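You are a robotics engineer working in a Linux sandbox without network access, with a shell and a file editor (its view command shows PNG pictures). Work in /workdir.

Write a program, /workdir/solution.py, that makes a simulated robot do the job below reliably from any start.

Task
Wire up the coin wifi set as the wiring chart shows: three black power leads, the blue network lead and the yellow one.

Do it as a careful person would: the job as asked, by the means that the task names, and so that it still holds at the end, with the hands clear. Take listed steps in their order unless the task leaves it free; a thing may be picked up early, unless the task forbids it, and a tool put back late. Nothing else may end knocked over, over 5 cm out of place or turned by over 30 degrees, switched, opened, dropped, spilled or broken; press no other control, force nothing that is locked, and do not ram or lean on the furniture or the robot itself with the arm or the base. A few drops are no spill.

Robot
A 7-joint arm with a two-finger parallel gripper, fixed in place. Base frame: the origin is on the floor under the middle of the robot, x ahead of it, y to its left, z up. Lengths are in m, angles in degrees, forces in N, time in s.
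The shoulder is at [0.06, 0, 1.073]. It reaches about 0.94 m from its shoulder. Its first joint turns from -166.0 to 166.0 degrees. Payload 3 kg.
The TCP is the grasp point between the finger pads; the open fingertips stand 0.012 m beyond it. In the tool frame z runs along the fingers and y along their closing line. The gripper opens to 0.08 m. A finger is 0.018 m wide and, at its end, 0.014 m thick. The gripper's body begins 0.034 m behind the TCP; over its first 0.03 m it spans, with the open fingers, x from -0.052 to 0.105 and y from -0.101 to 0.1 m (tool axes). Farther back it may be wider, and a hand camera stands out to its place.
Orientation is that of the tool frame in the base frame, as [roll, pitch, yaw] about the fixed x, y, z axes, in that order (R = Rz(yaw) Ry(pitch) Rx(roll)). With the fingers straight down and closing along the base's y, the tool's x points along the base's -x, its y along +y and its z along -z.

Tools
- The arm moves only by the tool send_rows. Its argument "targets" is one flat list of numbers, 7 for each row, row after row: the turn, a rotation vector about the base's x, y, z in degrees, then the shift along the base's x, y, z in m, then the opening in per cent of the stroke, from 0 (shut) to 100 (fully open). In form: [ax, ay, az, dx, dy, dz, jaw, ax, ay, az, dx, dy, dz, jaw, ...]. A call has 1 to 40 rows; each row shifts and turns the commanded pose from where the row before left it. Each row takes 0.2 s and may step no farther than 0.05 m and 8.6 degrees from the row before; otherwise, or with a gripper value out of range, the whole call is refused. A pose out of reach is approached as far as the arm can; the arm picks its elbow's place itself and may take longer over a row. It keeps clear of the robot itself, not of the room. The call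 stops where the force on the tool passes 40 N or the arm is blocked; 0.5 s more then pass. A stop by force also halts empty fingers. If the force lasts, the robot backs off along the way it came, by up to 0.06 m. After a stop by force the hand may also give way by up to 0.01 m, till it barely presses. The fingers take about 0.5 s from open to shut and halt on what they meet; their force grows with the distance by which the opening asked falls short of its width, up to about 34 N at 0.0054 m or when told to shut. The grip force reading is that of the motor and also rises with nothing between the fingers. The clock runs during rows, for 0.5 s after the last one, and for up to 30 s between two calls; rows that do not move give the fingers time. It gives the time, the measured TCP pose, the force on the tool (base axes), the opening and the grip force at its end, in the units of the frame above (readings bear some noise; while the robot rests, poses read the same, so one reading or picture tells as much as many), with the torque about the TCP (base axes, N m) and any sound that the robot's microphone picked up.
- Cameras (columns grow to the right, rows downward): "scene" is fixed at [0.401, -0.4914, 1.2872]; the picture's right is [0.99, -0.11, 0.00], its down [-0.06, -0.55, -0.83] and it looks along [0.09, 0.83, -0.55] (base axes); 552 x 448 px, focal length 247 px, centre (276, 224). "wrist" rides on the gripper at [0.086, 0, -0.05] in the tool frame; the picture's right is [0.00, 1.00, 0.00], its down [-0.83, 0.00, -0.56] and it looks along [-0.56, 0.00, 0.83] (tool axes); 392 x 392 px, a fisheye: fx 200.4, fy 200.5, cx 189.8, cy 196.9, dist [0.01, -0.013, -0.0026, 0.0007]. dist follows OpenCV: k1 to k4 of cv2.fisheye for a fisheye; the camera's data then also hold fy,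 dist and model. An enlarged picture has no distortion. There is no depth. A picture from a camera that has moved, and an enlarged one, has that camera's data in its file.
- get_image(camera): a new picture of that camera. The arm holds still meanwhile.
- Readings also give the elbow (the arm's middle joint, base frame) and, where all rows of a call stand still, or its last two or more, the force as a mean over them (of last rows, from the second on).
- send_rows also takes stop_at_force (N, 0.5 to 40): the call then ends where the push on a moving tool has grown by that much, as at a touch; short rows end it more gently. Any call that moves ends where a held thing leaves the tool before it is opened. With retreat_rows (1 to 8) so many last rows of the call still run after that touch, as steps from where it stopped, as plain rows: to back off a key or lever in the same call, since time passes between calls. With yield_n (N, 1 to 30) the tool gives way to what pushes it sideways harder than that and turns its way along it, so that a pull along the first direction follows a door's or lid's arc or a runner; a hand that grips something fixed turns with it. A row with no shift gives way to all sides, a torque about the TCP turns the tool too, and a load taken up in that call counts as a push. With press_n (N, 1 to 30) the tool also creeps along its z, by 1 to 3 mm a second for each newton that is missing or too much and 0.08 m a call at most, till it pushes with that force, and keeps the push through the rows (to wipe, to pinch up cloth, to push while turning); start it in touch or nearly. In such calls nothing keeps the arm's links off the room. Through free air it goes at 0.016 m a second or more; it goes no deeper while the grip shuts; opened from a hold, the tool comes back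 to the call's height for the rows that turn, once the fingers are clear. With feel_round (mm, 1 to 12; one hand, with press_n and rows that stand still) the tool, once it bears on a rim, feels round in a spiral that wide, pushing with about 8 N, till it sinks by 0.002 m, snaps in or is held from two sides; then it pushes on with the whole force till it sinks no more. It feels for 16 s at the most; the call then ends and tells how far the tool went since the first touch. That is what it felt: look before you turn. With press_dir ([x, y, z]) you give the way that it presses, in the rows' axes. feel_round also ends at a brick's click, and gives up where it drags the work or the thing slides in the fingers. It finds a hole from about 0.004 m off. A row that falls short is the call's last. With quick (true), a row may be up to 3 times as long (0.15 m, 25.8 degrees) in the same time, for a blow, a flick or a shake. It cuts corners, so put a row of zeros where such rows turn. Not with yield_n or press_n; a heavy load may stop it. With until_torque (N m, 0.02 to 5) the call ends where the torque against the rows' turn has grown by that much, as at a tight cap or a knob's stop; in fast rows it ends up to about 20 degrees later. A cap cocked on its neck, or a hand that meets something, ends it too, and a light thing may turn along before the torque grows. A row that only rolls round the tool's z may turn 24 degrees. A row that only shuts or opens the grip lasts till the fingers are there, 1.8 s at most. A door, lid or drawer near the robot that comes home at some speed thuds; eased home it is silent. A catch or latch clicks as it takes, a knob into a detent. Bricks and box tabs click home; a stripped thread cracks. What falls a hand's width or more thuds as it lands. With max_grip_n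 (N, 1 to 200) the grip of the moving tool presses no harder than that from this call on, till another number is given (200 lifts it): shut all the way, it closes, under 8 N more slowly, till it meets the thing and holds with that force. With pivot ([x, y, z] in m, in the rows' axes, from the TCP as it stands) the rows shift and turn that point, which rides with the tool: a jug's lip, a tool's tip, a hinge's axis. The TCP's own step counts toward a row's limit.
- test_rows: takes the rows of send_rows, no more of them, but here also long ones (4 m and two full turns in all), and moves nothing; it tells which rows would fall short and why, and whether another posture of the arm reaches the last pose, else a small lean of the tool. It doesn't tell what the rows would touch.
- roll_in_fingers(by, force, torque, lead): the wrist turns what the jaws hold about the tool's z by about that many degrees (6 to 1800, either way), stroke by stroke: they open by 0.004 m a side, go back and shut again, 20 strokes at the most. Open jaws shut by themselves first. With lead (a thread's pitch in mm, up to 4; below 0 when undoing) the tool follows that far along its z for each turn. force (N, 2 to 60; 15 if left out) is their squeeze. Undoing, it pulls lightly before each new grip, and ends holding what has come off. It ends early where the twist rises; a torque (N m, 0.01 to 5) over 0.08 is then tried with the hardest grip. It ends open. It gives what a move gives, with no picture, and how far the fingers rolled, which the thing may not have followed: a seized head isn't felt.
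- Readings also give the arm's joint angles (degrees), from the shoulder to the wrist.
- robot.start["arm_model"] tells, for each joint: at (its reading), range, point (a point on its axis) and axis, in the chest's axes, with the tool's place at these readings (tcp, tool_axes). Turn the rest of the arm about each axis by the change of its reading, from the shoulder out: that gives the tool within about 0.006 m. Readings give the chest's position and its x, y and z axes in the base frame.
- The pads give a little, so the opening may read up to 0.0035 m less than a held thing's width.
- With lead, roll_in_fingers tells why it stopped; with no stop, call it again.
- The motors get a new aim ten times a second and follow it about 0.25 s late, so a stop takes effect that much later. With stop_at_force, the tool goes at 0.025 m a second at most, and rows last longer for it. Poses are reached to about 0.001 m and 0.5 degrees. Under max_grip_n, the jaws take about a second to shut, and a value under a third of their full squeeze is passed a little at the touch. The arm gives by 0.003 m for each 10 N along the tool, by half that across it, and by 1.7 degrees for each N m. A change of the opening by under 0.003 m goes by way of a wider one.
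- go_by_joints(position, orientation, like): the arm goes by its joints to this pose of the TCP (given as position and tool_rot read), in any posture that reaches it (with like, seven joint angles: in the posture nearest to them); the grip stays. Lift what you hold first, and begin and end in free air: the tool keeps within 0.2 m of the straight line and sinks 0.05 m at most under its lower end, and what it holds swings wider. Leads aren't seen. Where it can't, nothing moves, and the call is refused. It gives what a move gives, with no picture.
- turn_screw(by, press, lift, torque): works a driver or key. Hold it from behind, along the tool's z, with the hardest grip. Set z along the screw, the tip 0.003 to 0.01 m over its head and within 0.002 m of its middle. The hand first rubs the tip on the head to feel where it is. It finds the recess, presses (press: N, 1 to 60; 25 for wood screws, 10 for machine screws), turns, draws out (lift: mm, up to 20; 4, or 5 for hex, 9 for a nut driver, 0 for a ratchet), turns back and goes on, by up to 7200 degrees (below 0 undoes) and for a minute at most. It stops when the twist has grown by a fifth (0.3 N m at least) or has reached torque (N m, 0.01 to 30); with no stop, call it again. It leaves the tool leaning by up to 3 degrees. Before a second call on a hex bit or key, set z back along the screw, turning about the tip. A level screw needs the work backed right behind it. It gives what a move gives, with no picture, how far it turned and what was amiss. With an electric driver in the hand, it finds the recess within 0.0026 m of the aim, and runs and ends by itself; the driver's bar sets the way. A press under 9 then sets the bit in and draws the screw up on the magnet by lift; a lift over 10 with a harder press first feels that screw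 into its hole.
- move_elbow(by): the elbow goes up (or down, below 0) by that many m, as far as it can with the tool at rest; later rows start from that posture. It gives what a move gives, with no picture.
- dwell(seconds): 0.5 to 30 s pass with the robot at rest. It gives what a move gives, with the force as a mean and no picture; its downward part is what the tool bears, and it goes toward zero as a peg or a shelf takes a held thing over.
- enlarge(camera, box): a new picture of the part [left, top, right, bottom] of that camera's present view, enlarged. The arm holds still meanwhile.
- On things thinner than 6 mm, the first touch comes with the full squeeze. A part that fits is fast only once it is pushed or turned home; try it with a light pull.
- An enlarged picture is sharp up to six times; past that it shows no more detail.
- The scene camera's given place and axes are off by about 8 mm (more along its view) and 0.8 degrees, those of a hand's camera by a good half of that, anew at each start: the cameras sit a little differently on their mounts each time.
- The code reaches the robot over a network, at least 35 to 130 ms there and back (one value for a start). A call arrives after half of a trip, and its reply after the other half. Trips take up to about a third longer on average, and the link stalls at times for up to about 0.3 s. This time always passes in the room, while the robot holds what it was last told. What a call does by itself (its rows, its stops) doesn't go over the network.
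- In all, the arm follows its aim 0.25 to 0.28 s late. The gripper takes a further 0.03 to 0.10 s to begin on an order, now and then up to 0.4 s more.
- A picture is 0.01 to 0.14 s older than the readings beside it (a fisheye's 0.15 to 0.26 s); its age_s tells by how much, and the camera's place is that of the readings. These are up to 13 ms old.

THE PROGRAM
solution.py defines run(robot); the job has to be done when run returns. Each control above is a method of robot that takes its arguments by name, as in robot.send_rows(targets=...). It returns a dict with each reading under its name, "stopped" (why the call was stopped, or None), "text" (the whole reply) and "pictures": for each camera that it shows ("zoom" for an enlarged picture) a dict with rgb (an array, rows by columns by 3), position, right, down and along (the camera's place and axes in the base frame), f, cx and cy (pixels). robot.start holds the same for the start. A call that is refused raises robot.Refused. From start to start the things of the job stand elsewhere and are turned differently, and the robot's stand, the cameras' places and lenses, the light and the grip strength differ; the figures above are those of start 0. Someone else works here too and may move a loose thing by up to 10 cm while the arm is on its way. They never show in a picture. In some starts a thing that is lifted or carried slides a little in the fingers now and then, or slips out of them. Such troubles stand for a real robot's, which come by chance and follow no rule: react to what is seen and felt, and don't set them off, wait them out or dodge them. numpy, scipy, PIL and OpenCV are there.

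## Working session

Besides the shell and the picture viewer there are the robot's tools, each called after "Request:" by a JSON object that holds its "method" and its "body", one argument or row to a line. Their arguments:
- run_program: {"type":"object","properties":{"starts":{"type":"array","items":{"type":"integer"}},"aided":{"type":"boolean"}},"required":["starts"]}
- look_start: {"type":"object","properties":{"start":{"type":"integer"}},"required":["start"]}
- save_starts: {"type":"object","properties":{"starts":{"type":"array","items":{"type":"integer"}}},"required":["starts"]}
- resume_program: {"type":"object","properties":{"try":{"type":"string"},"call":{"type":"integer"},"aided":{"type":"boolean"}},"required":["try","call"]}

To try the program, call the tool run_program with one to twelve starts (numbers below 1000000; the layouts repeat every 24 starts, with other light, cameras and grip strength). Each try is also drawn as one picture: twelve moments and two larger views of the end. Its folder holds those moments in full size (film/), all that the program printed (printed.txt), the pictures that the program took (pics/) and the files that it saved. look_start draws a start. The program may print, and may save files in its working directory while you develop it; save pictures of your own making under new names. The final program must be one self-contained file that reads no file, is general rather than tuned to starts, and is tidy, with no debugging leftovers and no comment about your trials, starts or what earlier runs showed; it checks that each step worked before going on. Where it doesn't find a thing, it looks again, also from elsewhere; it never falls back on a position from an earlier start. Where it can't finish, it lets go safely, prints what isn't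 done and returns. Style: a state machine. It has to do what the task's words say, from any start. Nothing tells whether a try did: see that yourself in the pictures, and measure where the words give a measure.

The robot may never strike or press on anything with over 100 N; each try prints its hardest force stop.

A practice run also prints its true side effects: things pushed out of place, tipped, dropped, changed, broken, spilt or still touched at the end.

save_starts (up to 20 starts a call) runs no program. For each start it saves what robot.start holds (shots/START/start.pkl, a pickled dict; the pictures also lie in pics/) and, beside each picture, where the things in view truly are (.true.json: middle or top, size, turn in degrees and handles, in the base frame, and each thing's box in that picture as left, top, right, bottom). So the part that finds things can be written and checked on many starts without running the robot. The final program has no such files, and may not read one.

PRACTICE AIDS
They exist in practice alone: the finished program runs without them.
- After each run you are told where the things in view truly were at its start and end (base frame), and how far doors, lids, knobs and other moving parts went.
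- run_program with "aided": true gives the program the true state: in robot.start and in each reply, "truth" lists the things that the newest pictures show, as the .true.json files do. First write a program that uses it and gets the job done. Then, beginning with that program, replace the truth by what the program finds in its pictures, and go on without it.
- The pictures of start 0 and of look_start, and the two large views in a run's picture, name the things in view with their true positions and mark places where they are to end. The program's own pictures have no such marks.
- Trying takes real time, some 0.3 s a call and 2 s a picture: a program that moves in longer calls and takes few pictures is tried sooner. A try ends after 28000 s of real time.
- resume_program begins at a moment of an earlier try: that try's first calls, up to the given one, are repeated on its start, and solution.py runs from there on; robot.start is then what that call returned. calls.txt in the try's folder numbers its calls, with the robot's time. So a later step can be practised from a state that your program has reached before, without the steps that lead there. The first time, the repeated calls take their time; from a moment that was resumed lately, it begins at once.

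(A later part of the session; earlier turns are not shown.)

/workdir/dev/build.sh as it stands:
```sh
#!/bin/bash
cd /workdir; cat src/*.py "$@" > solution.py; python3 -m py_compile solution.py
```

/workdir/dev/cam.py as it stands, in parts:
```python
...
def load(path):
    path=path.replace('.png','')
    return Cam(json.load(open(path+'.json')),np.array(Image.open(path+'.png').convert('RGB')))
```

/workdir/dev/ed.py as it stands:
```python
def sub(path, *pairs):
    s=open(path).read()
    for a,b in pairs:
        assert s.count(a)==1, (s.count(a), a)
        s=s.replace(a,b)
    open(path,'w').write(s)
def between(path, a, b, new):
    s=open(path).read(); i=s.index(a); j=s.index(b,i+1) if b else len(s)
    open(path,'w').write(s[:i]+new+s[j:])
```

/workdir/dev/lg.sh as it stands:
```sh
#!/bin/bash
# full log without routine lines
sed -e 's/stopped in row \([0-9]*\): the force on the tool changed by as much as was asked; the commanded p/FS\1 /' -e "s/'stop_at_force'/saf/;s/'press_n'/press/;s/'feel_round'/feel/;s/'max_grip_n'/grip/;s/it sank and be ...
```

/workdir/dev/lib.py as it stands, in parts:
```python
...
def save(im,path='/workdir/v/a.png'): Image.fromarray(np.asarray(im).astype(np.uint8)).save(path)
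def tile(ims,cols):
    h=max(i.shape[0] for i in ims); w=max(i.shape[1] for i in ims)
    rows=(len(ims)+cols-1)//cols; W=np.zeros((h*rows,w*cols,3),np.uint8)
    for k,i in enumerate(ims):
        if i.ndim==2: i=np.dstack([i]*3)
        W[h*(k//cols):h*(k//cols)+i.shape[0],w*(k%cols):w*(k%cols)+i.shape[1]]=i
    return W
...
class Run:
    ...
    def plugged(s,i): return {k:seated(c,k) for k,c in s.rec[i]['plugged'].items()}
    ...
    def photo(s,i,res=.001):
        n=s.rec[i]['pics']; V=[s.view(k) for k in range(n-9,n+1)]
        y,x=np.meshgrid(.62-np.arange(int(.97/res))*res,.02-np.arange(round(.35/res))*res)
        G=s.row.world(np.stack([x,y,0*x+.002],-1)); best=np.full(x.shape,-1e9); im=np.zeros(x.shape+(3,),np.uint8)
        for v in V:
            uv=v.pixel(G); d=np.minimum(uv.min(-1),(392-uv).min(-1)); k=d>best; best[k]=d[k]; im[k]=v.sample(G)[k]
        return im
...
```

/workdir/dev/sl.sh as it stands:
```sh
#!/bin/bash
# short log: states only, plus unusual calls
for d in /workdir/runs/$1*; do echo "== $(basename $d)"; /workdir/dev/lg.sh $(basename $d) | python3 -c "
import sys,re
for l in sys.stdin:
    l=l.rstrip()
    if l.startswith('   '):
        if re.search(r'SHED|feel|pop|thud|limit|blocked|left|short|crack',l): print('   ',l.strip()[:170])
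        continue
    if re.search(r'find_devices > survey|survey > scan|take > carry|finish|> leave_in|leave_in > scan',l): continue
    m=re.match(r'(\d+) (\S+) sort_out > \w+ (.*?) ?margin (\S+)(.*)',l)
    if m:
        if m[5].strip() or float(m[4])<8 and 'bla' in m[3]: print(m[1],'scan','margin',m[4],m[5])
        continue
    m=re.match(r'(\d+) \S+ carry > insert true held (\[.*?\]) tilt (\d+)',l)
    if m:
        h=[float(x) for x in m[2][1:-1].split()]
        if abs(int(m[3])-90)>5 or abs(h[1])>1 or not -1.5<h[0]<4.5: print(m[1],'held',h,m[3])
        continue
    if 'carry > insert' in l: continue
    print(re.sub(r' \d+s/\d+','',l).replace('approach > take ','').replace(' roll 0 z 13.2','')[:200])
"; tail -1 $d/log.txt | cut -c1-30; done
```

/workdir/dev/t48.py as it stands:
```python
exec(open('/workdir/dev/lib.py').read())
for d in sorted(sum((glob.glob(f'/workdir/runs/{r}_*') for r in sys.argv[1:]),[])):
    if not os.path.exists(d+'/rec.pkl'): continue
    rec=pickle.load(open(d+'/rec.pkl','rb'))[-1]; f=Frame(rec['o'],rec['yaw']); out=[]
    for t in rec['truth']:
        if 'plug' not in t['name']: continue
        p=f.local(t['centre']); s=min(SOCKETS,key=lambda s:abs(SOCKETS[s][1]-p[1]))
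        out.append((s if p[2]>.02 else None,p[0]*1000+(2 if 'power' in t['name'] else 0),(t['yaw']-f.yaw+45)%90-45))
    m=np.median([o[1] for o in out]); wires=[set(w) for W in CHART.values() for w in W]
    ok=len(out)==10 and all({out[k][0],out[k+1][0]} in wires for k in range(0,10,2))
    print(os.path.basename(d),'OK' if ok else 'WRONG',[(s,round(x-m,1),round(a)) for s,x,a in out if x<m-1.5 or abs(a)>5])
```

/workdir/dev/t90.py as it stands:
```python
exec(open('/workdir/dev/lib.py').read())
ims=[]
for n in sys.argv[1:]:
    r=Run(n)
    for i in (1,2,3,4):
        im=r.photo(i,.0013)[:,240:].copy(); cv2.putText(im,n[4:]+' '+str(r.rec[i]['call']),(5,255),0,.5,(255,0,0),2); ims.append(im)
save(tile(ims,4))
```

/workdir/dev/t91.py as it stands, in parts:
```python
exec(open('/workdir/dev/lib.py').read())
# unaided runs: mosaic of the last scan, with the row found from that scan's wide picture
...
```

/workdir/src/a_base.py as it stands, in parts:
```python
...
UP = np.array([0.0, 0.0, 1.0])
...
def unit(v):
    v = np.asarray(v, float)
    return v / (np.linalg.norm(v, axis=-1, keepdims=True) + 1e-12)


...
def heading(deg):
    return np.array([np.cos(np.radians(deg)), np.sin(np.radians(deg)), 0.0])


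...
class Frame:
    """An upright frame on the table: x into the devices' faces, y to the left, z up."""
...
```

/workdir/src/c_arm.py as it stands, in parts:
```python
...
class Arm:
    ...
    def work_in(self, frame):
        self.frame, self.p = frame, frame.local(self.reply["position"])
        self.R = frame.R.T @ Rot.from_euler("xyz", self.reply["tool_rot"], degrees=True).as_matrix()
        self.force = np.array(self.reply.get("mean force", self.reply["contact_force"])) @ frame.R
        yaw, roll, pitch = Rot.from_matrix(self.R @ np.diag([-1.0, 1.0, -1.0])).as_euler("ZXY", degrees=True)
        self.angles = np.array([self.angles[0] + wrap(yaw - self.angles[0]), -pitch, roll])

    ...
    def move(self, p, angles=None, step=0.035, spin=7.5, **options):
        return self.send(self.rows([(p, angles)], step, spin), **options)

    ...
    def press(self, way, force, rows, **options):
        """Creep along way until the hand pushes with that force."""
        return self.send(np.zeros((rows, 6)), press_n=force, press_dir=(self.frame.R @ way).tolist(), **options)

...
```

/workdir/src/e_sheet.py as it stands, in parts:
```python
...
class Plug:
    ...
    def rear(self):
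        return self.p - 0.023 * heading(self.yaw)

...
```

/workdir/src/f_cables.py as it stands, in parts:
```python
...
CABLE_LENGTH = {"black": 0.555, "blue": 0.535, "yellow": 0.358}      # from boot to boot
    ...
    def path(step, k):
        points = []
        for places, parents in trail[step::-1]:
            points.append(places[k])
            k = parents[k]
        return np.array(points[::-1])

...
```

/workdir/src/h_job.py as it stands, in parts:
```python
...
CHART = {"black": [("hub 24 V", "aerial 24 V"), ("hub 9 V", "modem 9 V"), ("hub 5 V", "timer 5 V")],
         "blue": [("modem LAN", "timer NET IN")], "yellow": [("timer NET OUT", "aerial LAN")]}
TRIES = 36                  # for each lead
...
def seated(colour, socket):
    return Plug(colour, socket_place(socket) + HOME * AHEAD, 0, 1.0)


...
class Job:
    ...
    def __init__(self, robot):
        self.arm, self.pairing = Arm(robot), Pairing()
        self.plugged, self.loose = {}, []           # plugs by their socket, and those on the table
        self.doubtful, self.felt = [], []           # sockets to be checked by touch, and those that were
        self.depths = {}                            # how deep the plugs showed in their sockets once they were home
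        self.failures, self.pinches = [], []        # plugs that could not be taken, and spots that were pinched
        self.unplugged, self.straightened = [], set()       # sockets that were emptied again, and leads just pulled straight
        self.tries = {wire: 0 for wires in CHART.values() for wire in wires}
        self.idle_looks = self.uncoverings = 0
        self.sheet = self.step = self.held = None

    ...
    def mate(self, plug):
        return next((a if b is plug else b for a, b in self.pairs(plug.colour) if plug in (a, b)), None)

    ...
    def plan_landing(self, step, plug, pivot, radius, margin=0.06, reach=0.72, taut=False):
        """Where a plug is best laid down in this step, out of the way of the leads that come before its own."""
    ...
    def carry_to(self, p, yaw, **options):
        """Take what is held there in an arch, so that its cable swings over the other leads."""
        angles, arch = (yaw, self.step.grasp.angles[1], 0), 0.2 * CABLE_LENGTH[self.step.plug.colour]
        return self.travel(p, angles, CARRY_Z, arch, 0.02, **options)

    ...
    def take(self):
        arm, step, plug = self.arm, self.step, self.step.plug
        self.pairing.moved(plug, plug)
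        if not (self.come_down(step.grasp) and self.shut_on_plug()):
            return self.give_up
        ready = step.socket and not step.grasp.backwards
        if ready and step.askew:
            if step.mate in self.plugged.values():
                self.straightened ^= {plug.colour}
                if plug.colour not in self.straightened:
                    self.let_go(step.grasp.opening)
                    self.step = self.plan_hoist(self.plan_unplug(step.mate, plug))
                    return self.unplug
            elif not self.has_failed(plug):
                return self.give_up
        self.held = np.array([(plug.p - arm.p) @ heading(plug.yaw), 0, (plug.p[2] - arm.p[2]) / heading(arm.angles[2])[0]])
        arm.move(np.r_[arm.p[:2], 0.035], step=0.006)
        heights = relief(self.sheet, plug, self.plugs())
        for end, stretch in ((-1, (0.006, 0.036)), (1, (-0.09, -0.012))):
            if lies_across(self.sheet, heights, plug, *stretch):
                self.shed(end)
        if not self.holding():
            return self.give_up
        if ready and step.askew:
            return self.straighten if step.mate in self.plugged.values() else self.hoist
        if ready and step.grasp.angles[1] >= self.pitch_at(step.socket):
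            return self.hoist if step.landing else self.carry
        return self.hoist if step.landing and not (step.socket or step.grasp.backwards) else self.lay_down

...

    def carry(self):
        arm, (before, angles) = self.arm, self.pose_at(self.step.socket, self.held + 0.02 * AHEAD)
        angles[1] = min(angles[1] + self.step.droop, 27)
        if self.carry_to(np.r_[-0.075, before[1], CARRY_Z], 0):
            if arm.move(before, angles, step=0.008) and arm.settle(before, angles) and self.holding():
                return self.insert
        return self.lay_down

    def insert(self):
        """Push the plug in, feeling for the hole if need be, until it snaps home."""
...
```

```bash
cd /workdir; python3 dev/t48.py 051; grep -n -i "limit\|40 N\|passed" runs/051_start226/log.txt | cut -c1-260; n=$(grep -n -i "limit\|40 N\|passed" runs/051_start226/log.txt | head -1 | cut -d: -f1); sed -n "$((n-16)),$((n+10))p" runs/051_start226/log.txt | cut -c1-240; grep -l -i "limit" runs/04*/log.txt runs/03*/log.txt
```

```text
051_start106 WRONG [(None, np.float64(-112.4), 8)]
051_start192 OK []
051_start2003 OK []
051_start226 OK []
051_start274 OK []
051_start298 OK []
051_start322 OK []
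051_start346 OK [('hub 24 V', np.float64(0.1), -6)]
051_start370 OK []
051_start394 OK []
144:       381 send {} [-94.1 175.9 175.3] F [ 5.7  2.  -8.3] 0.014 stopped in row 7: the force on the tool passed its limit at 40 N (the readings are from af pop
       344 send {'press_n': 3} [-17.8 224.5  33.3] F [ 2.1  2.  -3. ] 0.0107  
       345 send {'stop_at_force': 14} [-17.7 224.4  33.4] F [-0.6  0.1  0.1] 0.0107 stopped in row 7: the force on the tool changed by as much as was asked; the commanded pos 
345 467s/547 try_hold > leave_in 
       346 send {'max_grip_n': 200} [-17.1 222.9  34.1] F [ 0.4 -0.1  0.1] 0.0197  
       348 send {'max_grip_n': 200} [-16.2 223.7  75.8] F [ 0.3 -0.7  0.1] 0.0795  
348 471s/548 leave_in > scan 
361 474s/555 sort_out > choose blu(-88,123,-95|1.01) blu(-184,222,-87|0.91) yel(-160,102,95|0.92) yel(-112,-134,-98|0.86) | in ['hub 5 V', 'timer 5 V', 'modem 9 V', 'hub 9 V', 'aerial 24 V', 'hub 24 V'] margin 13.9 SIDE [[-114.1, -135.0]]
361 474s/555 make_way > approach blu(-88,123,-95|1.01) -> modem LAN cost 4.1  roll 4 z 15.8
365 480s/558 approach > take blu(-89,124,-95|1.01) -> modem LAN cost 4.1  roll 4 z 15.8
       371 send {'stop_at_force': 3} [-90.5 126.1  17.1] F [-0.2  0.6  0.7] 0.0224  
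       372 send {'stop_at_force': 3} [-89.2 126.1  14.4] F [ 0.7 -0.8  0.3] 0.0224  
       373 send {'max_grip_n': 8} [-89.2 126.1  14.6] F [-0.4 -0.2  0.7] 0.0149  
       374 send {'max_grip_n': 200} [-89.2 126.1  14.6] F [ 0.1  0.1 -0.7] 0.0139  
       TEST True
      SHED 1 [-100.4  125.5  120.3] [-86.3   0.3  -0.3]
380 501s/595 take > carry gap 0.0139 held [ 2.2  0.  -8.6]
       381 send {} [-94.1 175.9 175.3] F [ 5.7  2.  -8.3] 0.014 stopped in row 7: the force on the tool passed its limit at 40 N (the readings are from af pop
381 503s/602 carry > lay_down 
       382 send {} [-166.4  206.9  188.4] F [-0.2 -0.2  0.4] 0.014  pop
384 513s/635 lay_down > put_down to blu(-240,240,-139|-1.72) at [-237.4  238.8]
       385 send {'stop_at_force': 3} [-238.8  239.7   16.5] F [-1.1 -0.   1.8] 0.014 stopped in row 12: the force on the tool changed by as much as was asked; the commanded po 
       386 send {'max_grip_n': 200} [-238.8  239.7   16.8] F [0.4 0.4 0.5] 0.0241  
       388 send {'max_grip_n': 200} [-238.1  238.2   74. ] F [-0.1 -0.4  0.3] 0.0798  
388 521s/656 put_down > scan at [-238.1  238.2   74. ] [221.1  -0.1  -0.1]
402 529s/676 scan > check_socket ['aerial 24 V', 'hub 24 V']
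       407 send {'stop_at_force': 3} [-17.8 225.5  32.5] F [-0.8  0.4 -0.7] 0.0218  
       408 send {'stop_at_force': 3} [-16.9 223.6  31.3] F [0.1 0.4 0.7] 0.0218  
runs/047_start154/log.txt
```

```bash
cd /workdir; dev/sl.sh 051_start106 | grep -v "SHED" | cut -c1-130 | sed -n 30,150p; python3 dev/t90.py 051_start106 051_start274 051_start298 051_start322 051_start346 051_start370
```

```text
433 blu(-250,48,-97|0.94) -> timer NET IN cost 0.0  roll 0 z 13.6
447 held [4.5, -0.5, -7.3] 90
    449 send {press: 18, feel: 4} [-17.   -0.5  35.7] F [-2.4  0.6  0. ] 0.0139 stopped in row 10: sank  snap
467 scan margin 17.6  SIDE [[-168.0, 86.4]]
471 yel(-126,-196,-92|0.64) -> timer NET OUT cost 0.0  roll 0 z 13.6
480 take > give_up gap 0.0177 held [ 2.7  0.  -6.8]
483 give_up > scan
496 scan margin 17.6  SIDE [[-168.0, 86.4], [-125.0, -197.2]]
501 yel(-166,87,165|0.86) -> timer NET OUT cost 0.2  roll 0 z 13.6
510 take > give_up gap 0.0111 held [ 2.7  0.  -6.8]
513 give_up > scan
527 scan margin 17.6  SIDE [[-166.6, 87.8]]
531 yel(-124,-196,-92|0.69) -> timer NET OUT cost 0.0  roll 0 z 13.6
541 take > hoist gap 0.0176 held [ 1.6  0.  -6.7]
547 hoist > lay_down landing yel(-130,-310,-88|-1.22)
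548 lay_down > put_down to yel(-180,-30,108|-0.25) at [-179.4  -32. ]
552 put_down > scan at [-180.5  -31.4   75.4] [108.1   0.2   0.1]
565 scan margin 17.6  SIDE [[-178.0, -33.8]] RAISED [([-81.8, -188.0, 10.0], 77)]
569 yel(-81,-187,-27|0.73) -> aerial LAN cost 3.7  roll 0 z 16.6
578 take > give_up gap 0.0109 held [ 1.6  0.  -6.7]
581 give_up > scan
594 scan margin 17.6  SIDE [[-81.8, -188.0], [-178.0, -33.8]]
599 yel(-176,-34,149|0.86) -> aerial LAN cost 0.0  roll 0 z 13.6
606 take > give_up gap 0.011 held [ 1.6  0.  -6.7]
609 give_up > scan
623 scan margin 17.6  SIDE [[-83.3, -186.6], [-176.5, -33.8]]
628 yel(-176,-34,149|0.77) -> aerial LAN cost 0.0  roll 0 z 13.6
643 take > hoist gap 0.0111 held [ 1.8  0.  -7.8]
649 hoist > lay_down landing yel(-200,90,103|-1.51)
650 lay_down > put_down to yel(-170,-210,-90|-0.49) at [-171.  -209.7]
654 put_down > scan at [-169.4 -209.6   74.7] [-90.2   0.1  -0.1]
667 scan margin 17.6  FALSE ['yel(-123,89,73|0.67)'] RAISED [([-124.9, 89.9, 17.0], 57)]
671 yel(-165,-214,-12|0.79) -> aerial LAN cost 0.0  roll 0 z 13.6
678 take > give_up gap 0.0167 held [ 1.8  0.  -7.8]
681 give_up > scan
694 scan margin 17.6  FALSE ['yel(-119,83,60|0.85)'] RAISED [([-121.3, 85.0, 14.0], 84)]
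704 pinch > shift yel(-119,83,60|0.85) s 18 at [-145.4   51.2] gap 0.0033
710 shift > scan to yel(-210,90,76|-1.01) at [-220.8   49.9]
723 scan margin 17.6  SIDE [[-209.7, 90.0]]
727 yel(-208,90,74|0.86) -> timer NET OUT cost 0.0  roll 0 z 13.6
735 take > give_up gap 0.0114 held [ 1.8  0.  -7.8]
738 give_up > scan
751 scan margin 17.6  SIDE [[-208.3, 90.0]]
755 yel(-162,-214,8|0.84) -> aerial LAN cost 0.0  roll 0 z 13.6
764 take > hoist gap 0.0167 held [ 1.6  0.  -7.1]
771 hoist > lay_down landing yel(-160,30,96|-1.86)
772 lay_down > put_down to yel(-150,-290,-91|-0.62) at [-150.7 -290.7]
776 put_down > scan at [-150.1 -290.4   74.8] [-91.2  -0.2   0.1]
789 scan margin 17.6  SIDE [[-146.8, -25.3]]
793 yel(-146,-299,-9|0.78) -> aerial LAN cost 0.0  roll 0 z 13.6
802 take > give_up gap 0.0172 held [ 1.6  0.  -7.1]
805 give_up > scan
818 scan margin 17.6  SIDE [[-146.8, -25.3]]
822 yel(-147,-25,43|0.83) -> aerial LAN cost 0.0  roll 0 z 13.6
831 take > give_up gap 0.0111 held [ 1.6  0.  -7.1]
834 give_up > scan
847 scan margin 17.6  SIDE [[-147.5, -24.6]]
851 yel(-146,-299,-10|0.78) -> aerial LAN cost 0.0  roll 0 z 13.6
866 take > hoist gap 0.0174 held [ 1.8  0.  -7.8]
873 hoist > lay_down landing yel(-200,90,103|-1.51)
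874 lay_down > put_down to yel(-180,-180,-95|-0.74) at [-179.9 -179.2]
878 put_down > scan at [-180.4 -179.6   75.4] [-95.3  -0.   -0.1]
891 scan margin 17.6  SIDE [[-184.3, 33.4]]
895 yel(-178,-189,-13|0.85) -> aerial LAN cost 0.0  roll 0 z 13.6
938 scan margin 17.6  SIDE [[-175.1, 32.7]]
942 yel(-174,33,76|0.86) -> timer NET OUT cost 0.0  roll 0 z 13.6
949 take > straighten gap 0.0113 held [ 1.5  0.  -6.9]
957 straighten > scan at [-254.2  112.2   74.4] [127.1  -0.    0.1]
971 scan margin 17.6  SIDE [[-200.5, 86.4]]
975 yel(-199,86,107|0.83) -> timer NET OUT cost 0.0  roll 0 z 13.6
984 take > unplug gap 0.0798 held [ 1.5  0.  -6.9]
995 unplug > scan
1008 scan margin 17.6  SIDE [[-197.7, 85.0]]
1012 yel(-197,85,106|0.83) -> timer NET OUT cost 0.0  roll 0 z 13.6
1022 take > straighten gap 0.0115 held [ 3.1  0.  -7.8]
1030 straighten > scan at [-253.4  111.7   76.2] [126.9  -0.1  -0.2]
1043 scan margin 17.6  SIDE [[-202.0, 82.2]]
1047 yel(-201,82,107|0.82) -> timer NET OUT cost 0.0  roll 0 z 13.6
1059 take > unplug gap 0.0799 held [ 3.1  0.  -7.8]
    1069 send {} [ -48.  -176.9   31.9] F [0.2 0.8 0. ] 0.0141  pop
1069 unplug > hoist
1075 hoist > carry landing yel(-150,20,93|-1.97)
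1104 scan margin 17.6  SIDE [[-125.6, -43.7]]
1108 yel(-125,-43,48|0.84) -> timer NET OUT cost 0.0  roll 0 z 13.6
1118 take > straighten gap 0.0111 held [ 1.7  0.  -7.8]
1126 straighten > scan at [-253.5  112.8   74. ] [126.7  -0.1  -0.1]
1140 scan margin 17.6  SIDE [[-220.3, 94.9]]
1144 yel(-219,95,119|0.80) -> timer NET OUT cost 0.0  roll 0 z 13.6
1156 take > unplug gap 0.0795 held [ 1.7  0.  -7.8]
    1165 send {} [ -51.2 -176.3   32.3] F [ 0.9 -0.2 -0.1] 0.0141  pop
1165 unplug > hoist
1171 hoist > carry landing yel(-150,20,93|-1.88)
1200 scan margin 17.6  SIDE [[-123.5, -43.0]]
1204 yel(-124,-43,48|0.83) -> timer NET OUT cost 0.0  roll 0 z 13.6
1214 take > straighten gap 0.0111 held [ 1.8  0.  -7.7]
1222 straighten > scan at [-254.1  114.2   76. ] [127.1   0.2   0.2]
1235 scan margin 17.6  SIDE [[-223.9, 95.6]]
1239 yel(-223,96,120|0.80) -> timer NET OUT cost 0.0  roll 0 z 13.6
1251 take > unplug gap 0.0796 held [ 1.8  0.  -7.7]
    1261 send {} [ -48.6 -177.8   31. ] F [ 0.9 -0.2  0.5] 0.014  pop
1261 unplug > hoist
1267 hoist > carry landing yel(-150,20,93|-1.88)
1276 held [4.6, -0.1, -8.1] 95
1295 scan margin 17.6  SIDE [[-125.6, -43.7]]
1299 yel(-125,-43,51|0.83) -> timer NET OUT cost 0.0  roll 0 z 13.6
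1309 take > straighten gap 0.0112 held [ 2.2  0.  -7.1]
1317 straighten > scan at [-253.9  110.8   73.9] [126.8  -0.1   0.3]
1330 scan margin 17.6  SIDE [[-233.8, 99.9]]
1334 yel(-232,99,124|0.82) -> timer NET OUT cost 0.0  roll 0 z 13.6
1346 take > unplug gap 0.08 held [ 2.2  0.  -7.1]
    1353 send {} [ -50.7 -176.6   31.8] F [ 0.4 -0.7  0.4] 0.0138  pop
1353 unplug > hoist
1359 hoist > carry landing yel(-150,20,93|-1.88)
1386 scan margin 17.6  SIDE [[-126.3, -38.8]]
1390 yel(-126,-39,49|0.84) -> timer NET OUT cost 0.0  roll 0 z 13.6
1400 take > straighten gap 0.011 held [ 1.   0.  -7.9]
1408 straighten > scan at [-255.   113.6   74.9] [127.    0.2  -0.2]
1421 scan margin 17.6  SIDE [[-226.7, 98.4]]
1425 yel(-225,99,122|0.81) -> timer NET OUT cost 0.0  roll 0 z 13.6
1437 take > unplug gap 0.0795 held [ 1.   0.  -7.9]
    1446 send {} [ -50.1 -177.6   33.1] F [-0.1  0.1  0.7] 0.0143  pop
```

View /workdir/v/a.png

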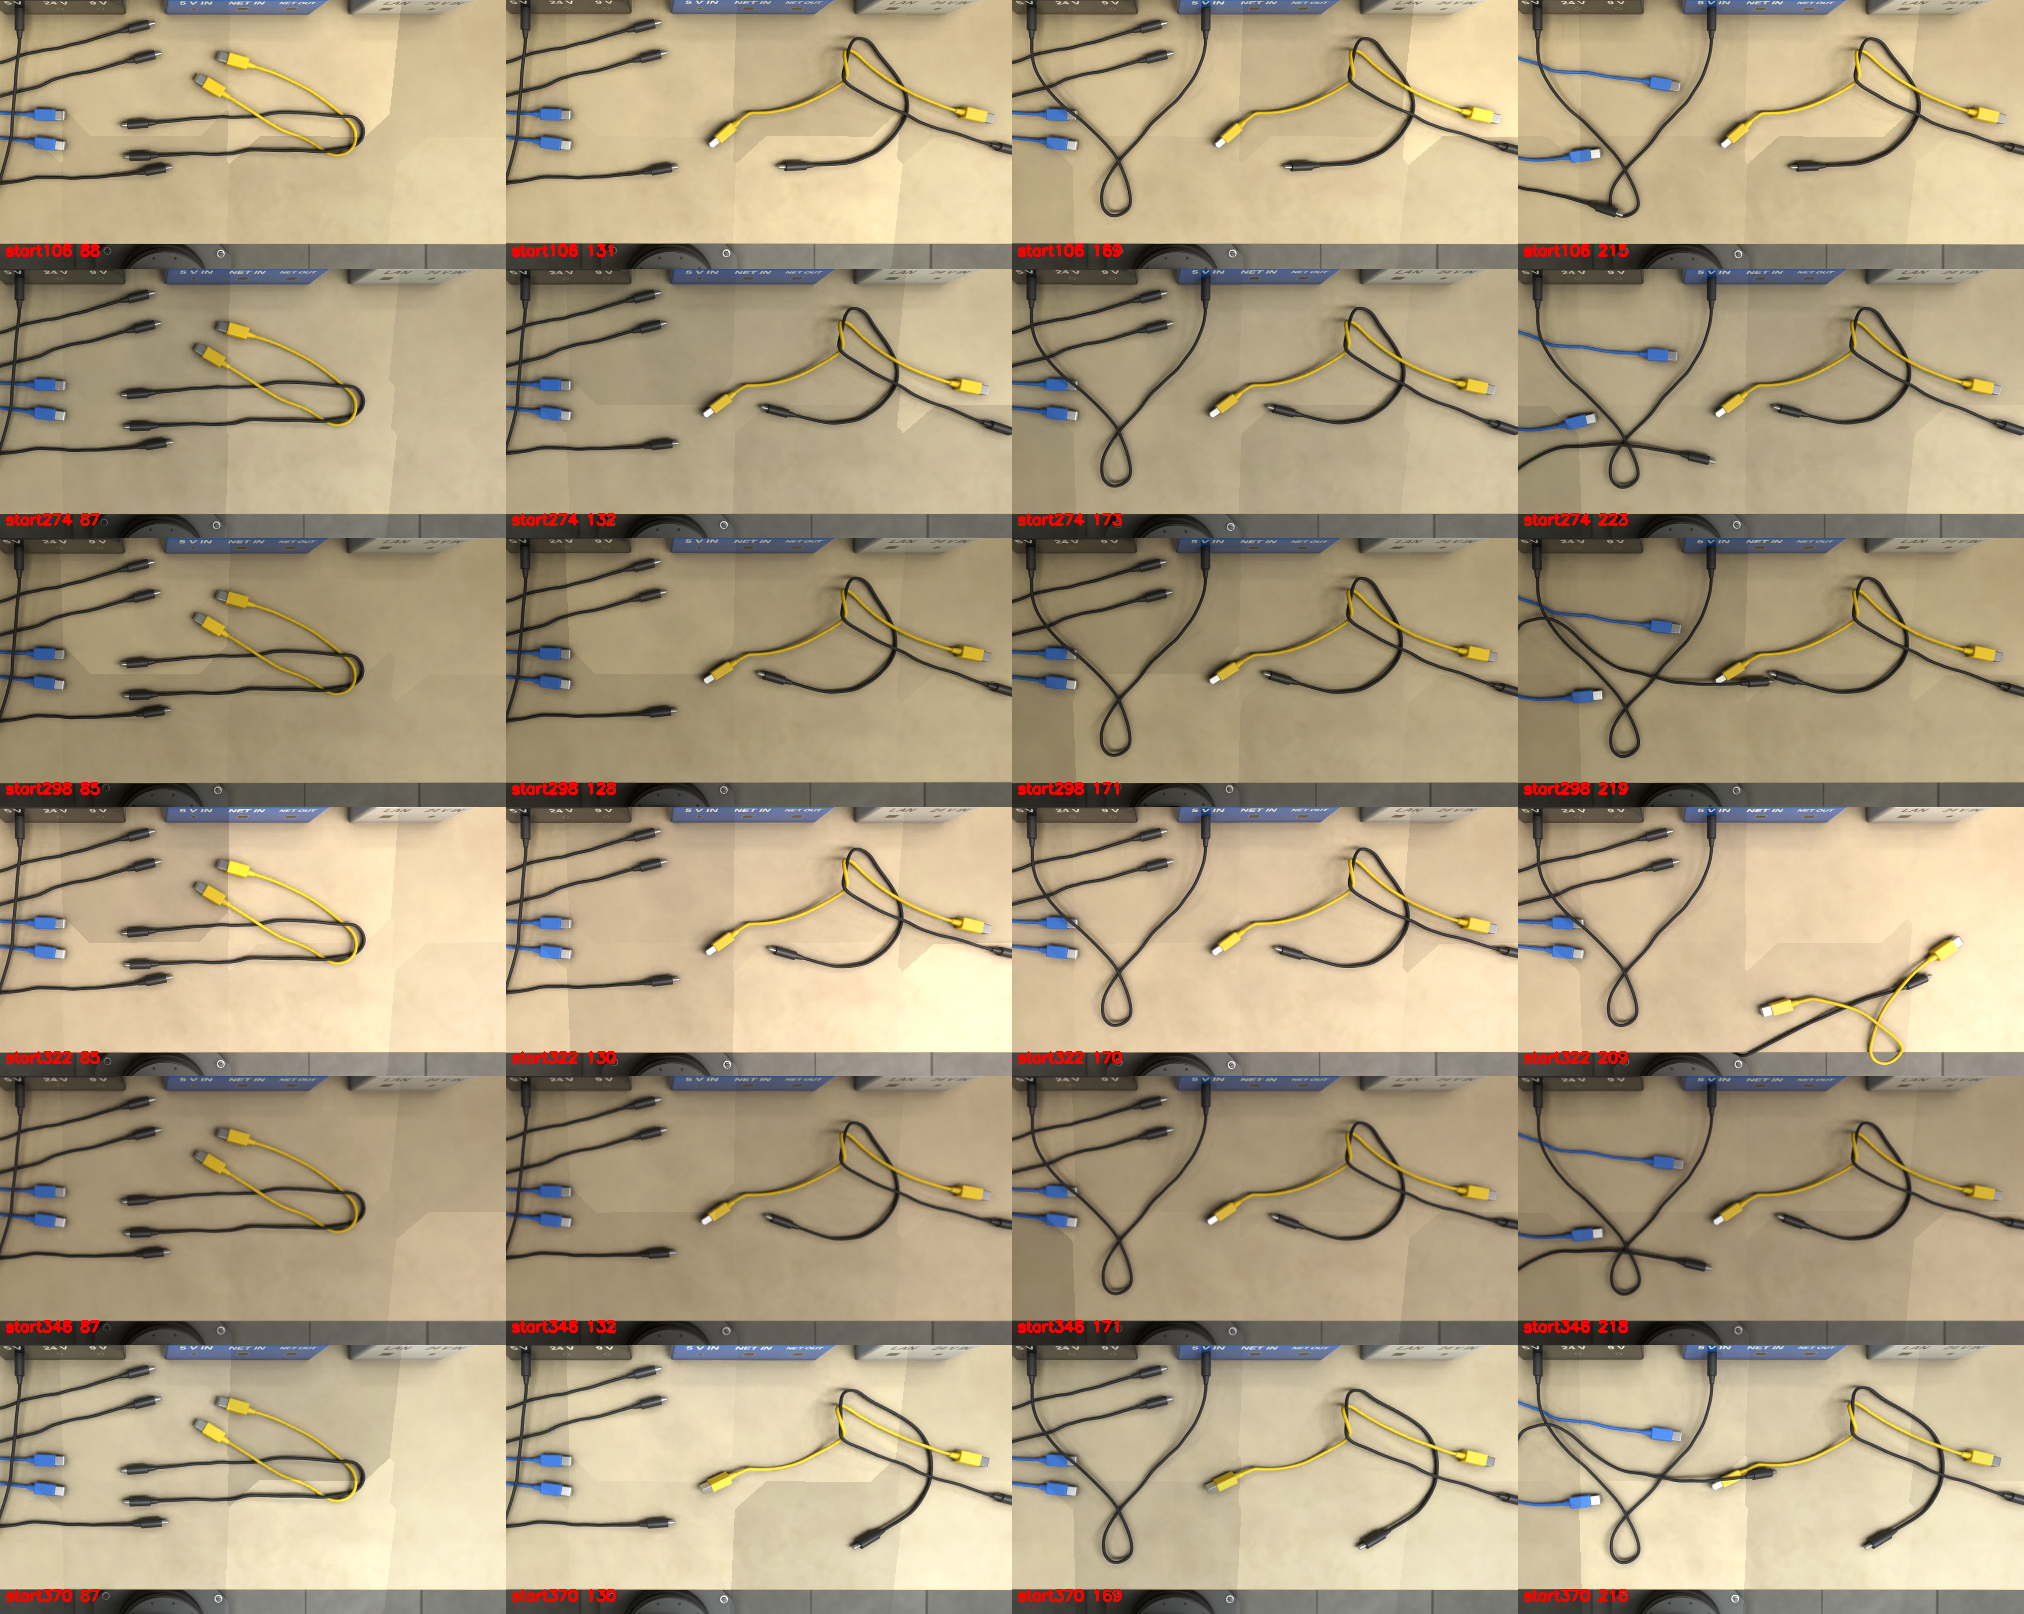

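```bash
cd /workdir; cat > dev/t94.py <<'E'
exec(open('/workdir/dev/lib.py').read())
r=Run(sys.argv[1]); calls=[x['call'] for x in r.rec]; lo,hi=map(int,sys.argv[2].split('-')); ims=[]
for i,c in enumerate(calls):
    if lo<=c<=hi:
        im=r.photo(i,.0011)[:,400:].copy(); cv2.putText(im,str(c),(5,305),0,.6,(255,0,0),2); ims.append(im)
save(tile(ims[:16],4))
E
python3 dev/t94.py 051_start106 880-1340; grep -h "straighten > " runs/04[4-9]*/log.txt runs/051*/log.txt | wc -l; grep -c "straighten > " runs/04[4-9]*/log.txt runs/051*/log.txt | grep -v ":0"
```

```text
39
runs/044_start68/log.txt:1
runs/044_start71/log.txt:1
runs/045_start49/log.txt:1
runs/045_start73/log.txt:1
runs/045_start75/log.txt:1
runs/046_start82/log.txt:1
runs/047_start120/log.txt:1
runs/047_start130/log.txt:1
runs/047_start154/log.txt:1
runs/048_start202/log.txt:1
runs/048_start226/log.txt:1
runs/049_start106/log.txt:2
runs/049_start202/log.txt:1
runs/049_start226/log.txt:3
runs/051_start106/log.txt:11
runs/051_start192/log.txt:1
runs/051_start274/log.txt:1
runs/051_start298/log.txt:5
runs/051_start370/log.txt:3
runs/051_start394/log.txt:1
```

View /workdir/v/a.png

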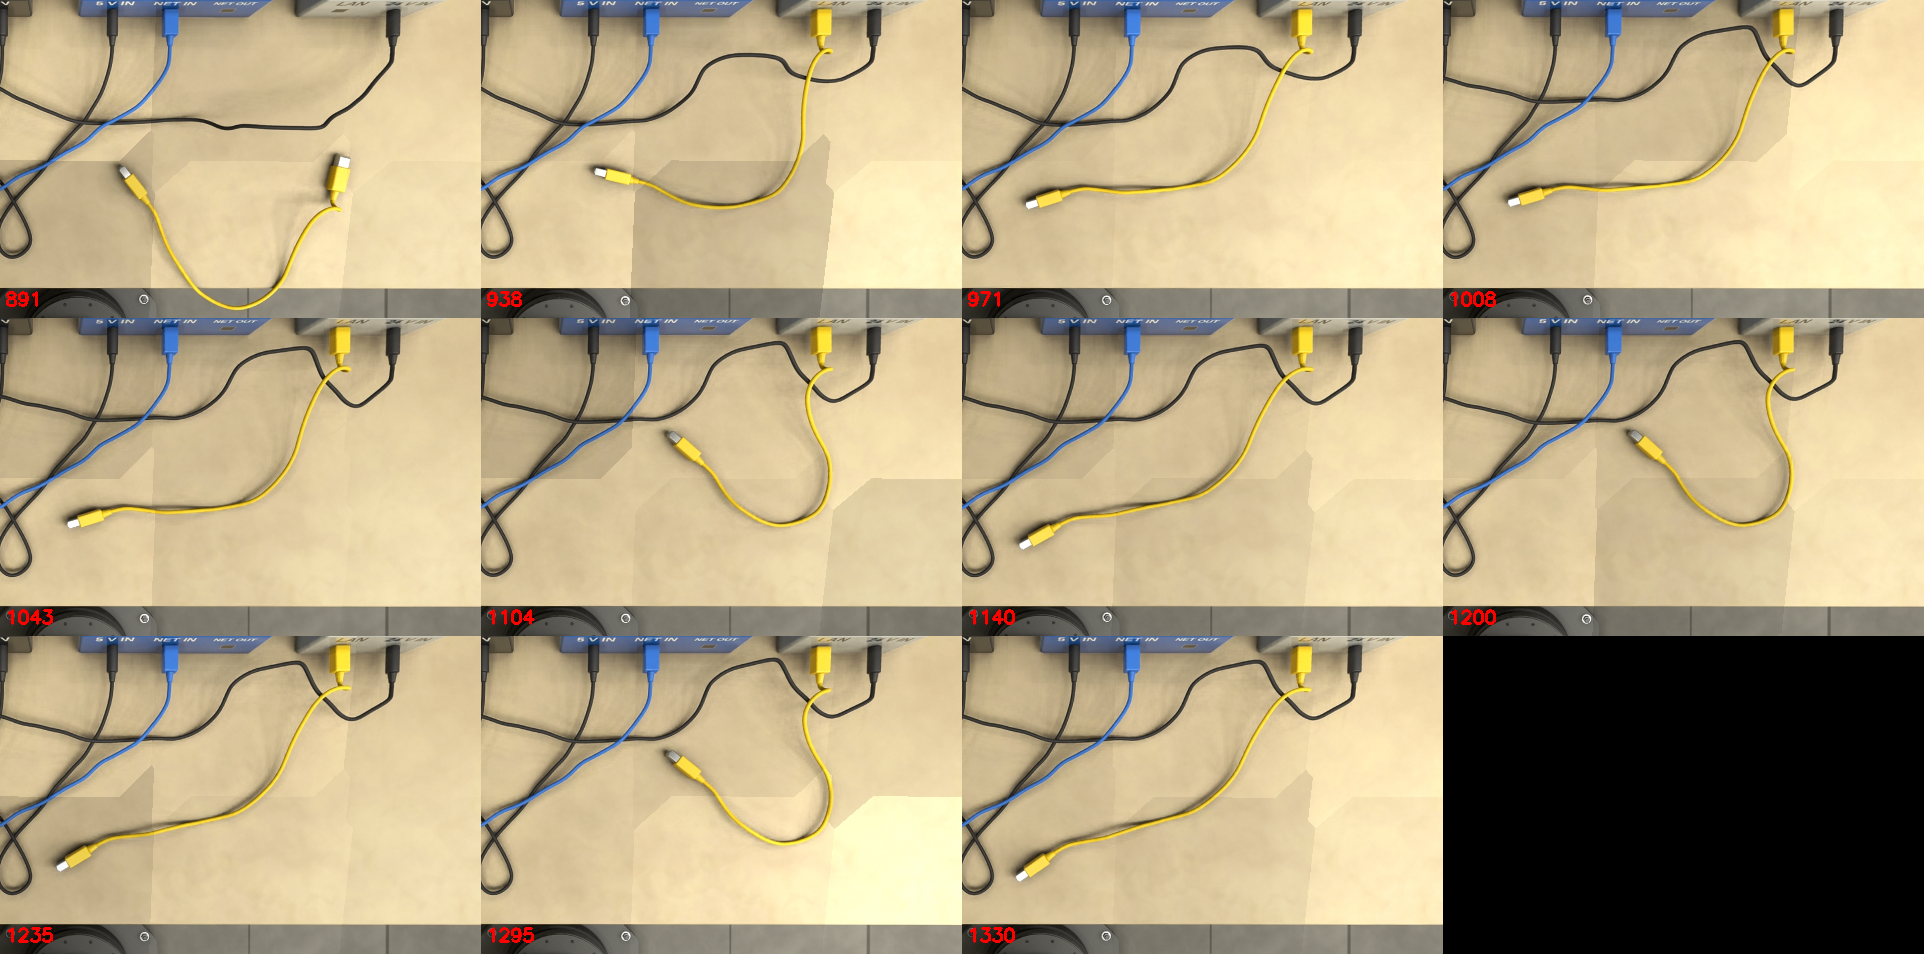

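```bash
cd /workdir; grep -l "def resume" dev/* | head; f=$(grep -l "def resume" dev/* | tail -1); cat $f; grep -n "survey > scan" runs/051_start106/log.txt runs/051_start298/log.txt runs/051_start370/log.txt; for s in 298 370; do dev/sl.sh 051_start$s | grep -v SHED | cut -c1-120 | tail -52; done
```

```text
dev/p_x10.py
dev/p_x11.py
dev/p_x12.py
dev/p_x13.py
dev/p_x14.py
dev/p_x15.py
dev/p_x16.py
dev/p_x8.py
dev/p_x9.py

def resume(job):
    arm = job.arm; send0 = arm.send; hoist0 = job.hoist
    def report(tag):
        out = arm.robot.get_image(camera='scene'); arm.robot.pics -= 0
        f = arm.frame
        T = [t for t in out['truth'] if 'power plug' in t['name']]
        log('   @', tag, mm(arm.p), arm.angles.round(), [(mm(f.local(t['centre'])).round().tolist(), t['tilt']) for t in T if t['centre'][2] > .75 or t['centre'][2] < .74], arm.robot.pics)
    def send(rows, **o):
        for k in range(0, len(rows), 8):
            ok = send0(rows[k:k + 8], **o); report('')
            if not ok: return False
        return True
    def hoist():
        arm.send = send; s = hoist0(); s = s(); arm.send = send0; job.choose = stop; return s
    def stop(): return None
    hoist.__name__ = 'hoist'; job.hoist = hoist
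runs/051_start106/log.txt:2:31 28s/26 survey > scan [0.5128814294262305, 0.4217725203696771, 0.7410115604638008] 45.021330953765315 [-0.0036298299167396293, 0.0005356715107700245, -0.008380372487652428, -0.0007462659236801775, -0.005580344423177259, 0.007981801790337827]
runs/051_start298/log.txt:2:31 27s/24 survey > scan [0.5131090869739322, 0.42007735321749484, 0.7408937295831488] 45.032965262498315 [0.0014004917068019644, 0.002167963987062673, 0.00471559037957465, 0.0021610260831877288, -0.006022897764030335, -0.0037225399242107825]
runs/051_start370/log.txt:2:31 26s/26 survey > scan [0.511542473997751, 0.4200177155972633, 0.7403286752244022] 45.02536496141244 [0.0011435822808500745, -0.0016980836779013195, 0.00017825899170472137, -0.006549114116341012, -0.003211303523444824, 0.009620875383417498]
825 take > straighten gap 0.0112 held [ 1.3  0.  -7.1]
833 straighten > scan at [-253.7  111.7   74.3] [126.8   0.1   0. ]
846 scan margin 12.9  SIDE [[-236.2, 104.8]]
850 yel(-236,103,128|0.80) -> timer NET OUT cost 0.0  roll 0 z 13.6
860 take > unplug gap 0.0795 held [ 1.3  0.  -7.1]
    870 send {} [ -47.6 -177.6   32.2] F [ 0.5 -0.4  0. ] 0.0141  pop
870 unplug > hoist
876 hoist > carry landing yel(-170,60,97|-1.63)
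882 held [5.4, -0.1, -6.8] 90
902 scan margin 12.9  SIDE [[-138.7, 14.2]]
906 yel(-139,13,71|0.84) -> timer NET OUT cost 0.0  roll 0 z 13.6
914 take > straighten gap 0.0112 held [ 1.8  0.  -7.3]
922 straighten > scan at [-253.5  114.    74.3] [127.1   0.2  -0.1]
935 scan margin 12.9  SIDE [[-233.4, 103.4]]
939 yel(-233,102,129|0.83) -> timer NET OUT cost 0.0  roll 0 z 13.6
951 take > unplug gap 0.08 held [ 1.8  0.  -7.3]
    959 send {} [ -50.6 -176.6   32.2] F [-0.3  0.1 -0.7] 0.0141  pop
959 unplug > hoist
965 hoist > carry landing yel(-170,60,97|-1.79)
972 held [5.0, 0.4, -8.0] 90
991 scan margin 12.9  SIDE [[-138.7, 15.7]]
995 yel(-139,14,71|0.83) -> timer NET OUT cost 0.0  roll 0 z 13.6
1005 take > straighten gap 0.0111 held [ 2.3  0.  -7.6]
1013 straighten > scan at [-253.4  113.4   75.2] [127.1   0.4  -0.1]
1026 scan margin 12.9  SIDE [[-220.7, 99.1]]
1030 yel(-220,97,125|0.82) -> timer NET OUT cost 0.0  roll 0 z 13.6
1042 take > unplug gap 0.0801 held [ 2.3  0.  -7.6]
    1049 send {} [ -51.  -177.    32.3] F [ 0.4 -0.4  0.4] 0.0142  pop
1049 unplug > hoist
1055 hoist > carry landing yel(-150,20,93|-1.88)
1064 held [5.5, 0.3, -6.8] 90
1083 scan margin 12.9  SIDE [[-118.2, -28.9]]
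1087 yel(-118,-31,62|0.73) -> timer NET OUT cost 0.3  roll 0 z 13.6
1095 take > straighten gap 0.011 held [ 6.3  0.  -7.1]
1103 straighten > scan at [-255.3  111.    74.2] [126.7  -0.1  -0.1]
1116 scan margin 12.9  SIDE [[-238.4, 106.9]]
1120 yel(-237,106,132|0.83) -> timer NET OUT cost 0.0  roll 0 z 13.6
1129 take > unplug gap 0.0801 held [ 6.3  0.  -7.1]
    1138 send {} [ -48.3 -178.4   32. ] F [-0.1  0.8 -0.1] 0.0142  pop
1138 unplug > hoist
1144 hoist > carry landing yel(-170,60,97|-1.63)
1153 held [6.2, -0.4, -10.2] 97
    1155 send {press: 18, feel: 4} [ -18.1 -174.7   34.1] F [-0.3 -0.1  0. ] 0.0142 stopped in row 10: sank  snap
1178 yel(-135,13,93|0.89) -> timer NET OUT cost 0.0  roll 0 z 13.6
1197 held [3.8, -0.1, -6.2] 81
    1199 send {press: 18, feel: 4} [-20.9 -59.3  34.2] F [-0.3  0.3 -1.1] 0.0143 stopped in row 10: sank
    1200 send {press: 18, feel: 7} [-20.3 -58.4  35.1] F [-0.9 -0.4 -0.4] 0.0143 stopped in row 10: sank
1200 insert > withdraw
1201 withdraw > carry
1210 held [5.2, 0.4, -4.3] 96
    1212 send {press: 18, feel: 4} [-17.7 -59.6  28.4] F [-0.6  0.1 -1.6] 0.0143 stopped in row 10: sank  snap
1230 1755s/1749 finish > None 
639 hoist > lay_down landing yel(-200,90,103|-1.51)
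640 lay_down > put_down to yel(-170,-210,-90|-0.44) at [-170.5 -207.7]
644 put_down > scan at [-171.1 -208.1   76.2] [-90.1   0.1   0. ]
658 scan margin 19.0  SIDE [[-184.2, 38.6]]
662 yel(-168,-201,-108|0.88) -> aerial LAN cost 0.0  roll 0 z 13.6
682 held [2.8, -0.6, -4.6] 74
    684 send {press: 18, feel: 4} [ -19.6 -176.6   36. ] F [-2.4 -0.4 -0.1] 0.0144 stopped in row 10: sank
    685 send {press: 18, feel: 7} [ -19.2 -176.6   36.3] F [-1.6 -0.4 -0.4] 0.0144 stopped in row 10: sank
685 insert > withdraw
686 withdraw > carry
714 scan margin 19.0  SIDE [[-156.7, 23.8]]
718 yel(-158,22,84|0.82) -> timer NET OUT cost 0.0  roll 0 z 13.6
728 take > straighten gap 0.0116 held [ 2.4  0.  -8.5]
736 straighten > scan at [-254.9  112.1   74.8] [127.1  -0.    0.3]
749 scan margin 19.0  SIDE [[-216.0, 52.1]]
753 yel(-217,51,107|0.73) -> timer NET OUT cost 0.0  roll 0 z 13.6
765 take > unplug gap 0.0801 held [ 2.4  0.  -8.5]
    775 send {} [ -48.9 -176.2   32.4] F [-0.6  0.6 -0.4] 0.0145  pop
775 unplug > hoist
781 hoist > carry landing yel(-170,60,97|-1.63)
790 held [7.5, -0.3, -6.1] 90
809 scan margin 19.0  SIDE [[-168.0, 11.1]]
813 yel(-169,9,98|0.79) -> timer NET OUT cost 0.0  roll 0 z 13.6
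823 take > straighten gap 0.0114 held [ 1.9  0.  -8.2]
831 straighten > scan at [-253.6  113.9   75.2] [127.2   0.2   0. ]
844 scan margin 19.0  SIDE [[-242.2, 88.2]]
848 yel(-242,86,129|0.76) -> timer NET OUT cost 0.0  roll 0 z 13.6
860 take > unplug gap 0.0799 held [ 1.9  0.  -8.2]
    870 send {} [ -51.8 -177.9   32.5] F [-0.2  0.5  0.1] 0.0144  pop
870 unplug > hoist
876 hoist > carry landing yel(-180,70,99|-1.60)
883 held [6.4, 0.2, -9.1] 89
    885 send {press: 18, feel: 4} [ -17.3 -177.2   35.3] F [-1.9  0.2 -0.8] 0.0141 stopped in row 10: sank  snap
904 scan margin 19.0  SIDE [[-171.5, 20.2]]
908 yel(-173,19,100|0.79) -> timer NET OUT cost 0.0  roll 0 z 13.6
918 take > straighten gap 0.0114 held [ 2.1  0.  -7.3]
926 straighten > scan at [-253.9  111.9   75.1] [126.7  -0.    0.2]
939 scan margin 19.0  SIDE [[-228.1, 72.6]]
943 yel(-229,71,120|0.73) -> timer NET OUT cost 0.0  roll 0 z 13.6
953 take > unplug gap 0.0801 held [ 2.1  0.  -7.3]
    963 send {} [ -48.9 -176.9   32.2] F [ 0.5 -0.2  0.2] 0.0145  pop
963 unplug > hoist
969 hoist > carry landing yel(-170,60,97|-1.63)
978 held [6.6, -0.1, -4.8] 90
1001 yel(-179,7,94|0.98) -> timer NET OUT cost 0.0  roll 0 z 13.6
1020 held [3.0, -0.0, -7.1] 80
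    1022 send {press: 18, feel: 4} [-19.4 -59.6  36.2] F [-1.8 -1.1  0.6] 0.0145 stopped in row 10: sank
    1023 send {press: 18, feel: 7} [-18.7 -58.9  36.5] F [-0.5  0.2  0.2] 0.0145 stopped in row 10: sank
1023 insert > withdraw
1024 withdraw > carry
1033 held [5.2, 0.2, -5.4] 96
1053 1414s/1437 finish > None 
```

```bash
cd /workdir; python3 - <<'E'
import sys; sys.path.insert(0,'dev')
from ed import sub
sub('src/h_job.py',
('''        self.unplugged, self.straightened = [], set()       # sockets that were emptied again, and leads just pulled straight
''','''        self.unplugged = []                         # sockets that were emptied again
        self.rollers = {colour: itertools.cycle((self.straighten, self.bend, self.unplug)) for colour in CHART}
'''),
('''        ready = step.socket and not step.grasp.backwards
        if ready and step.askew:
            if step.mate in self.plugged.values():
                self.straightened ^= {plug.colour}
                if plug.colour not in self.straightened:
''','''        ready, roller = step.socket and not step.grasp.backwards, self.hoist
        if ready and step.askew:
            if step.mate in self.plugged.values():
                roller = next(self.rollers[plug.colour])
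                if roller == self.unplug:
'''),
('''            return self.straighten if step.mate in self.plugged.values() else self.hoist
''','''            return roller
'''),
('''    def carry(self):
''','''    def bend(self):
        """Pull the plug up and away from its plugged end, so that a bend at its boot rolls it flat once it is laid down."""
        arm, step, length = self.arm, self.step, CABLE_LENGTH[self.step.plug.colour]
        step.fold = step.mate.rear()[:2]
        yaw = self.plan_landing(step, step.plug, step.fold, length, taut=True).yaw
        way = unit(heading(yaw) + 1.7 * UP)
        slack = step.mate.rear() + (length - 0.08) * way + 0.023 * heading(yaw)
        if self.carry_to(slack, yaw, stop_at_force=6) and arm.move(slack + 0.05 * way, step=0.005, stop_at_force=3):
            arm.press(way, 2.5, 35)
        arm.move(np.r_[step.fold, 0.05] + (length - 0.08) * heading(yaw), step=0.01, stop_at_force=6)
        return self.lay_down

    def carry(self):
'''))
E
cat > dev/mkres.py <<'E'
import sys,pickle,glob
d=sorted(glob.glob(f'/workdir/runs/{sys.argv[1]}*'))[0]; rec=pickle.load(open(d+'/rec.pkl','rb')); x=[r for r in rec if r['call']==int(sys.argv[2])][0]
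open('/workdir/dev/p_res.py','w').write(f'''
def resume(job):
    arm = job.arm; arm.mount = np.array({x['mount'].tolist()}); arm.work_in(Frame({x['o'].tolist()}, {x['yaw']}))
    job.plugged = {{s: seated(c, s) for s, c in {x['plugged']}.items()}}
    for w in job.tries: job.tries[w] = TRIES - 6
    for c in CHART: next(job.rollers[c])
    return job.scan
''')
E
python3 dev/mkres.py 051_start106 1140; dev/build.sh dev/p_run.py dev/p_res.py
```

```text
(no output)
```

Request:
{"method": "resume_program", "body": {
  "try": "051_start106",
  "call": 1140,
  "aided": true
}}

```text
start 106: the program ran to its end; ended at 1533 s after 13 calls; force stops 0; side effects: none; picture: runs/052_start106/film.png
truly, at the start (base frame, m): power lead middle [0.261, 0.566, 0.743]; power plug middle [0.388, 0.467, 0.746], turned -121.0 degrees; power plug middle [0.41, 0.5, 0.746], turned -121.0 degrees; power lead middle [0.426, 0.288, 0.744]; power plug middle [0.293, 0.38, 0.746], turned 47.0 degrees; power plug middle [0.321, 0.412, 0.746], turned 50.0 degrees; power lead middle [0.114, 0.374, 0.697]; power plug middle [0.243, 0.301, 0.746], turned 69.0 degrees; power plug middle [0.247, 0.34, 0.746], turned 75.0 degrees; blue network lead middle [0.136, 0.614, 0.743]; blue network plug middle [0.219, 0.477, 0.746], turned -142.0 degrees; blue network plug middle [0.246, 0.503, 0.746], turned -137.0 degrees; yellow network lead middle [0.479, 0.273, 0.744]; yellow network plug middle [0.422, 0.378, 0.746], turned 13.0 degrees; yellow network plug middle [0.468, 0.38, 0.746], turned 29.0 degrees
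truly, at the end (base frame, m): power lead middle [0.193, 0.53, 0.76]; power plug middle [0.185, 0.729, 0.766], turned -45.0 degrees; power plug middle [0.379, 0.535, 0.766], turned 135.0 degrees; power lead middle [0.477, 0.361, 0.765]; power plug middle [0.667, 0.246, 0.766], turned 134.0 degrees; power plug middle [0.344, 0.568, 0.766], turned 138.0 degrees; power lead middle [0.287, 0.431, 0.751]; power plug middle [0.309, 0.605, 0.766], turned 135.0 degrees; power plug middle [0.46, 0.453, 0.766], turned -45.0 degrees; blue network lead middle [0.281, 0.475, 0.756]; blue network plug middle [0.228, 0.688, 0.766], turned -45.0 degrees; blue network plug middle [0.504, 0.412, 0.766], turned 134.0 degrees; yellow network lead middle [0.467, 0.268, 0.757]; yellow network plug middle [0.29, 0.333, 0.748], turned -10.0 degrees; yellow network plug middle [0.629, 0.287, 0.766], turned 135.0 degrees
CRASH make_way
plugged 9 tries [30, 30, 30, 30, 31]
```

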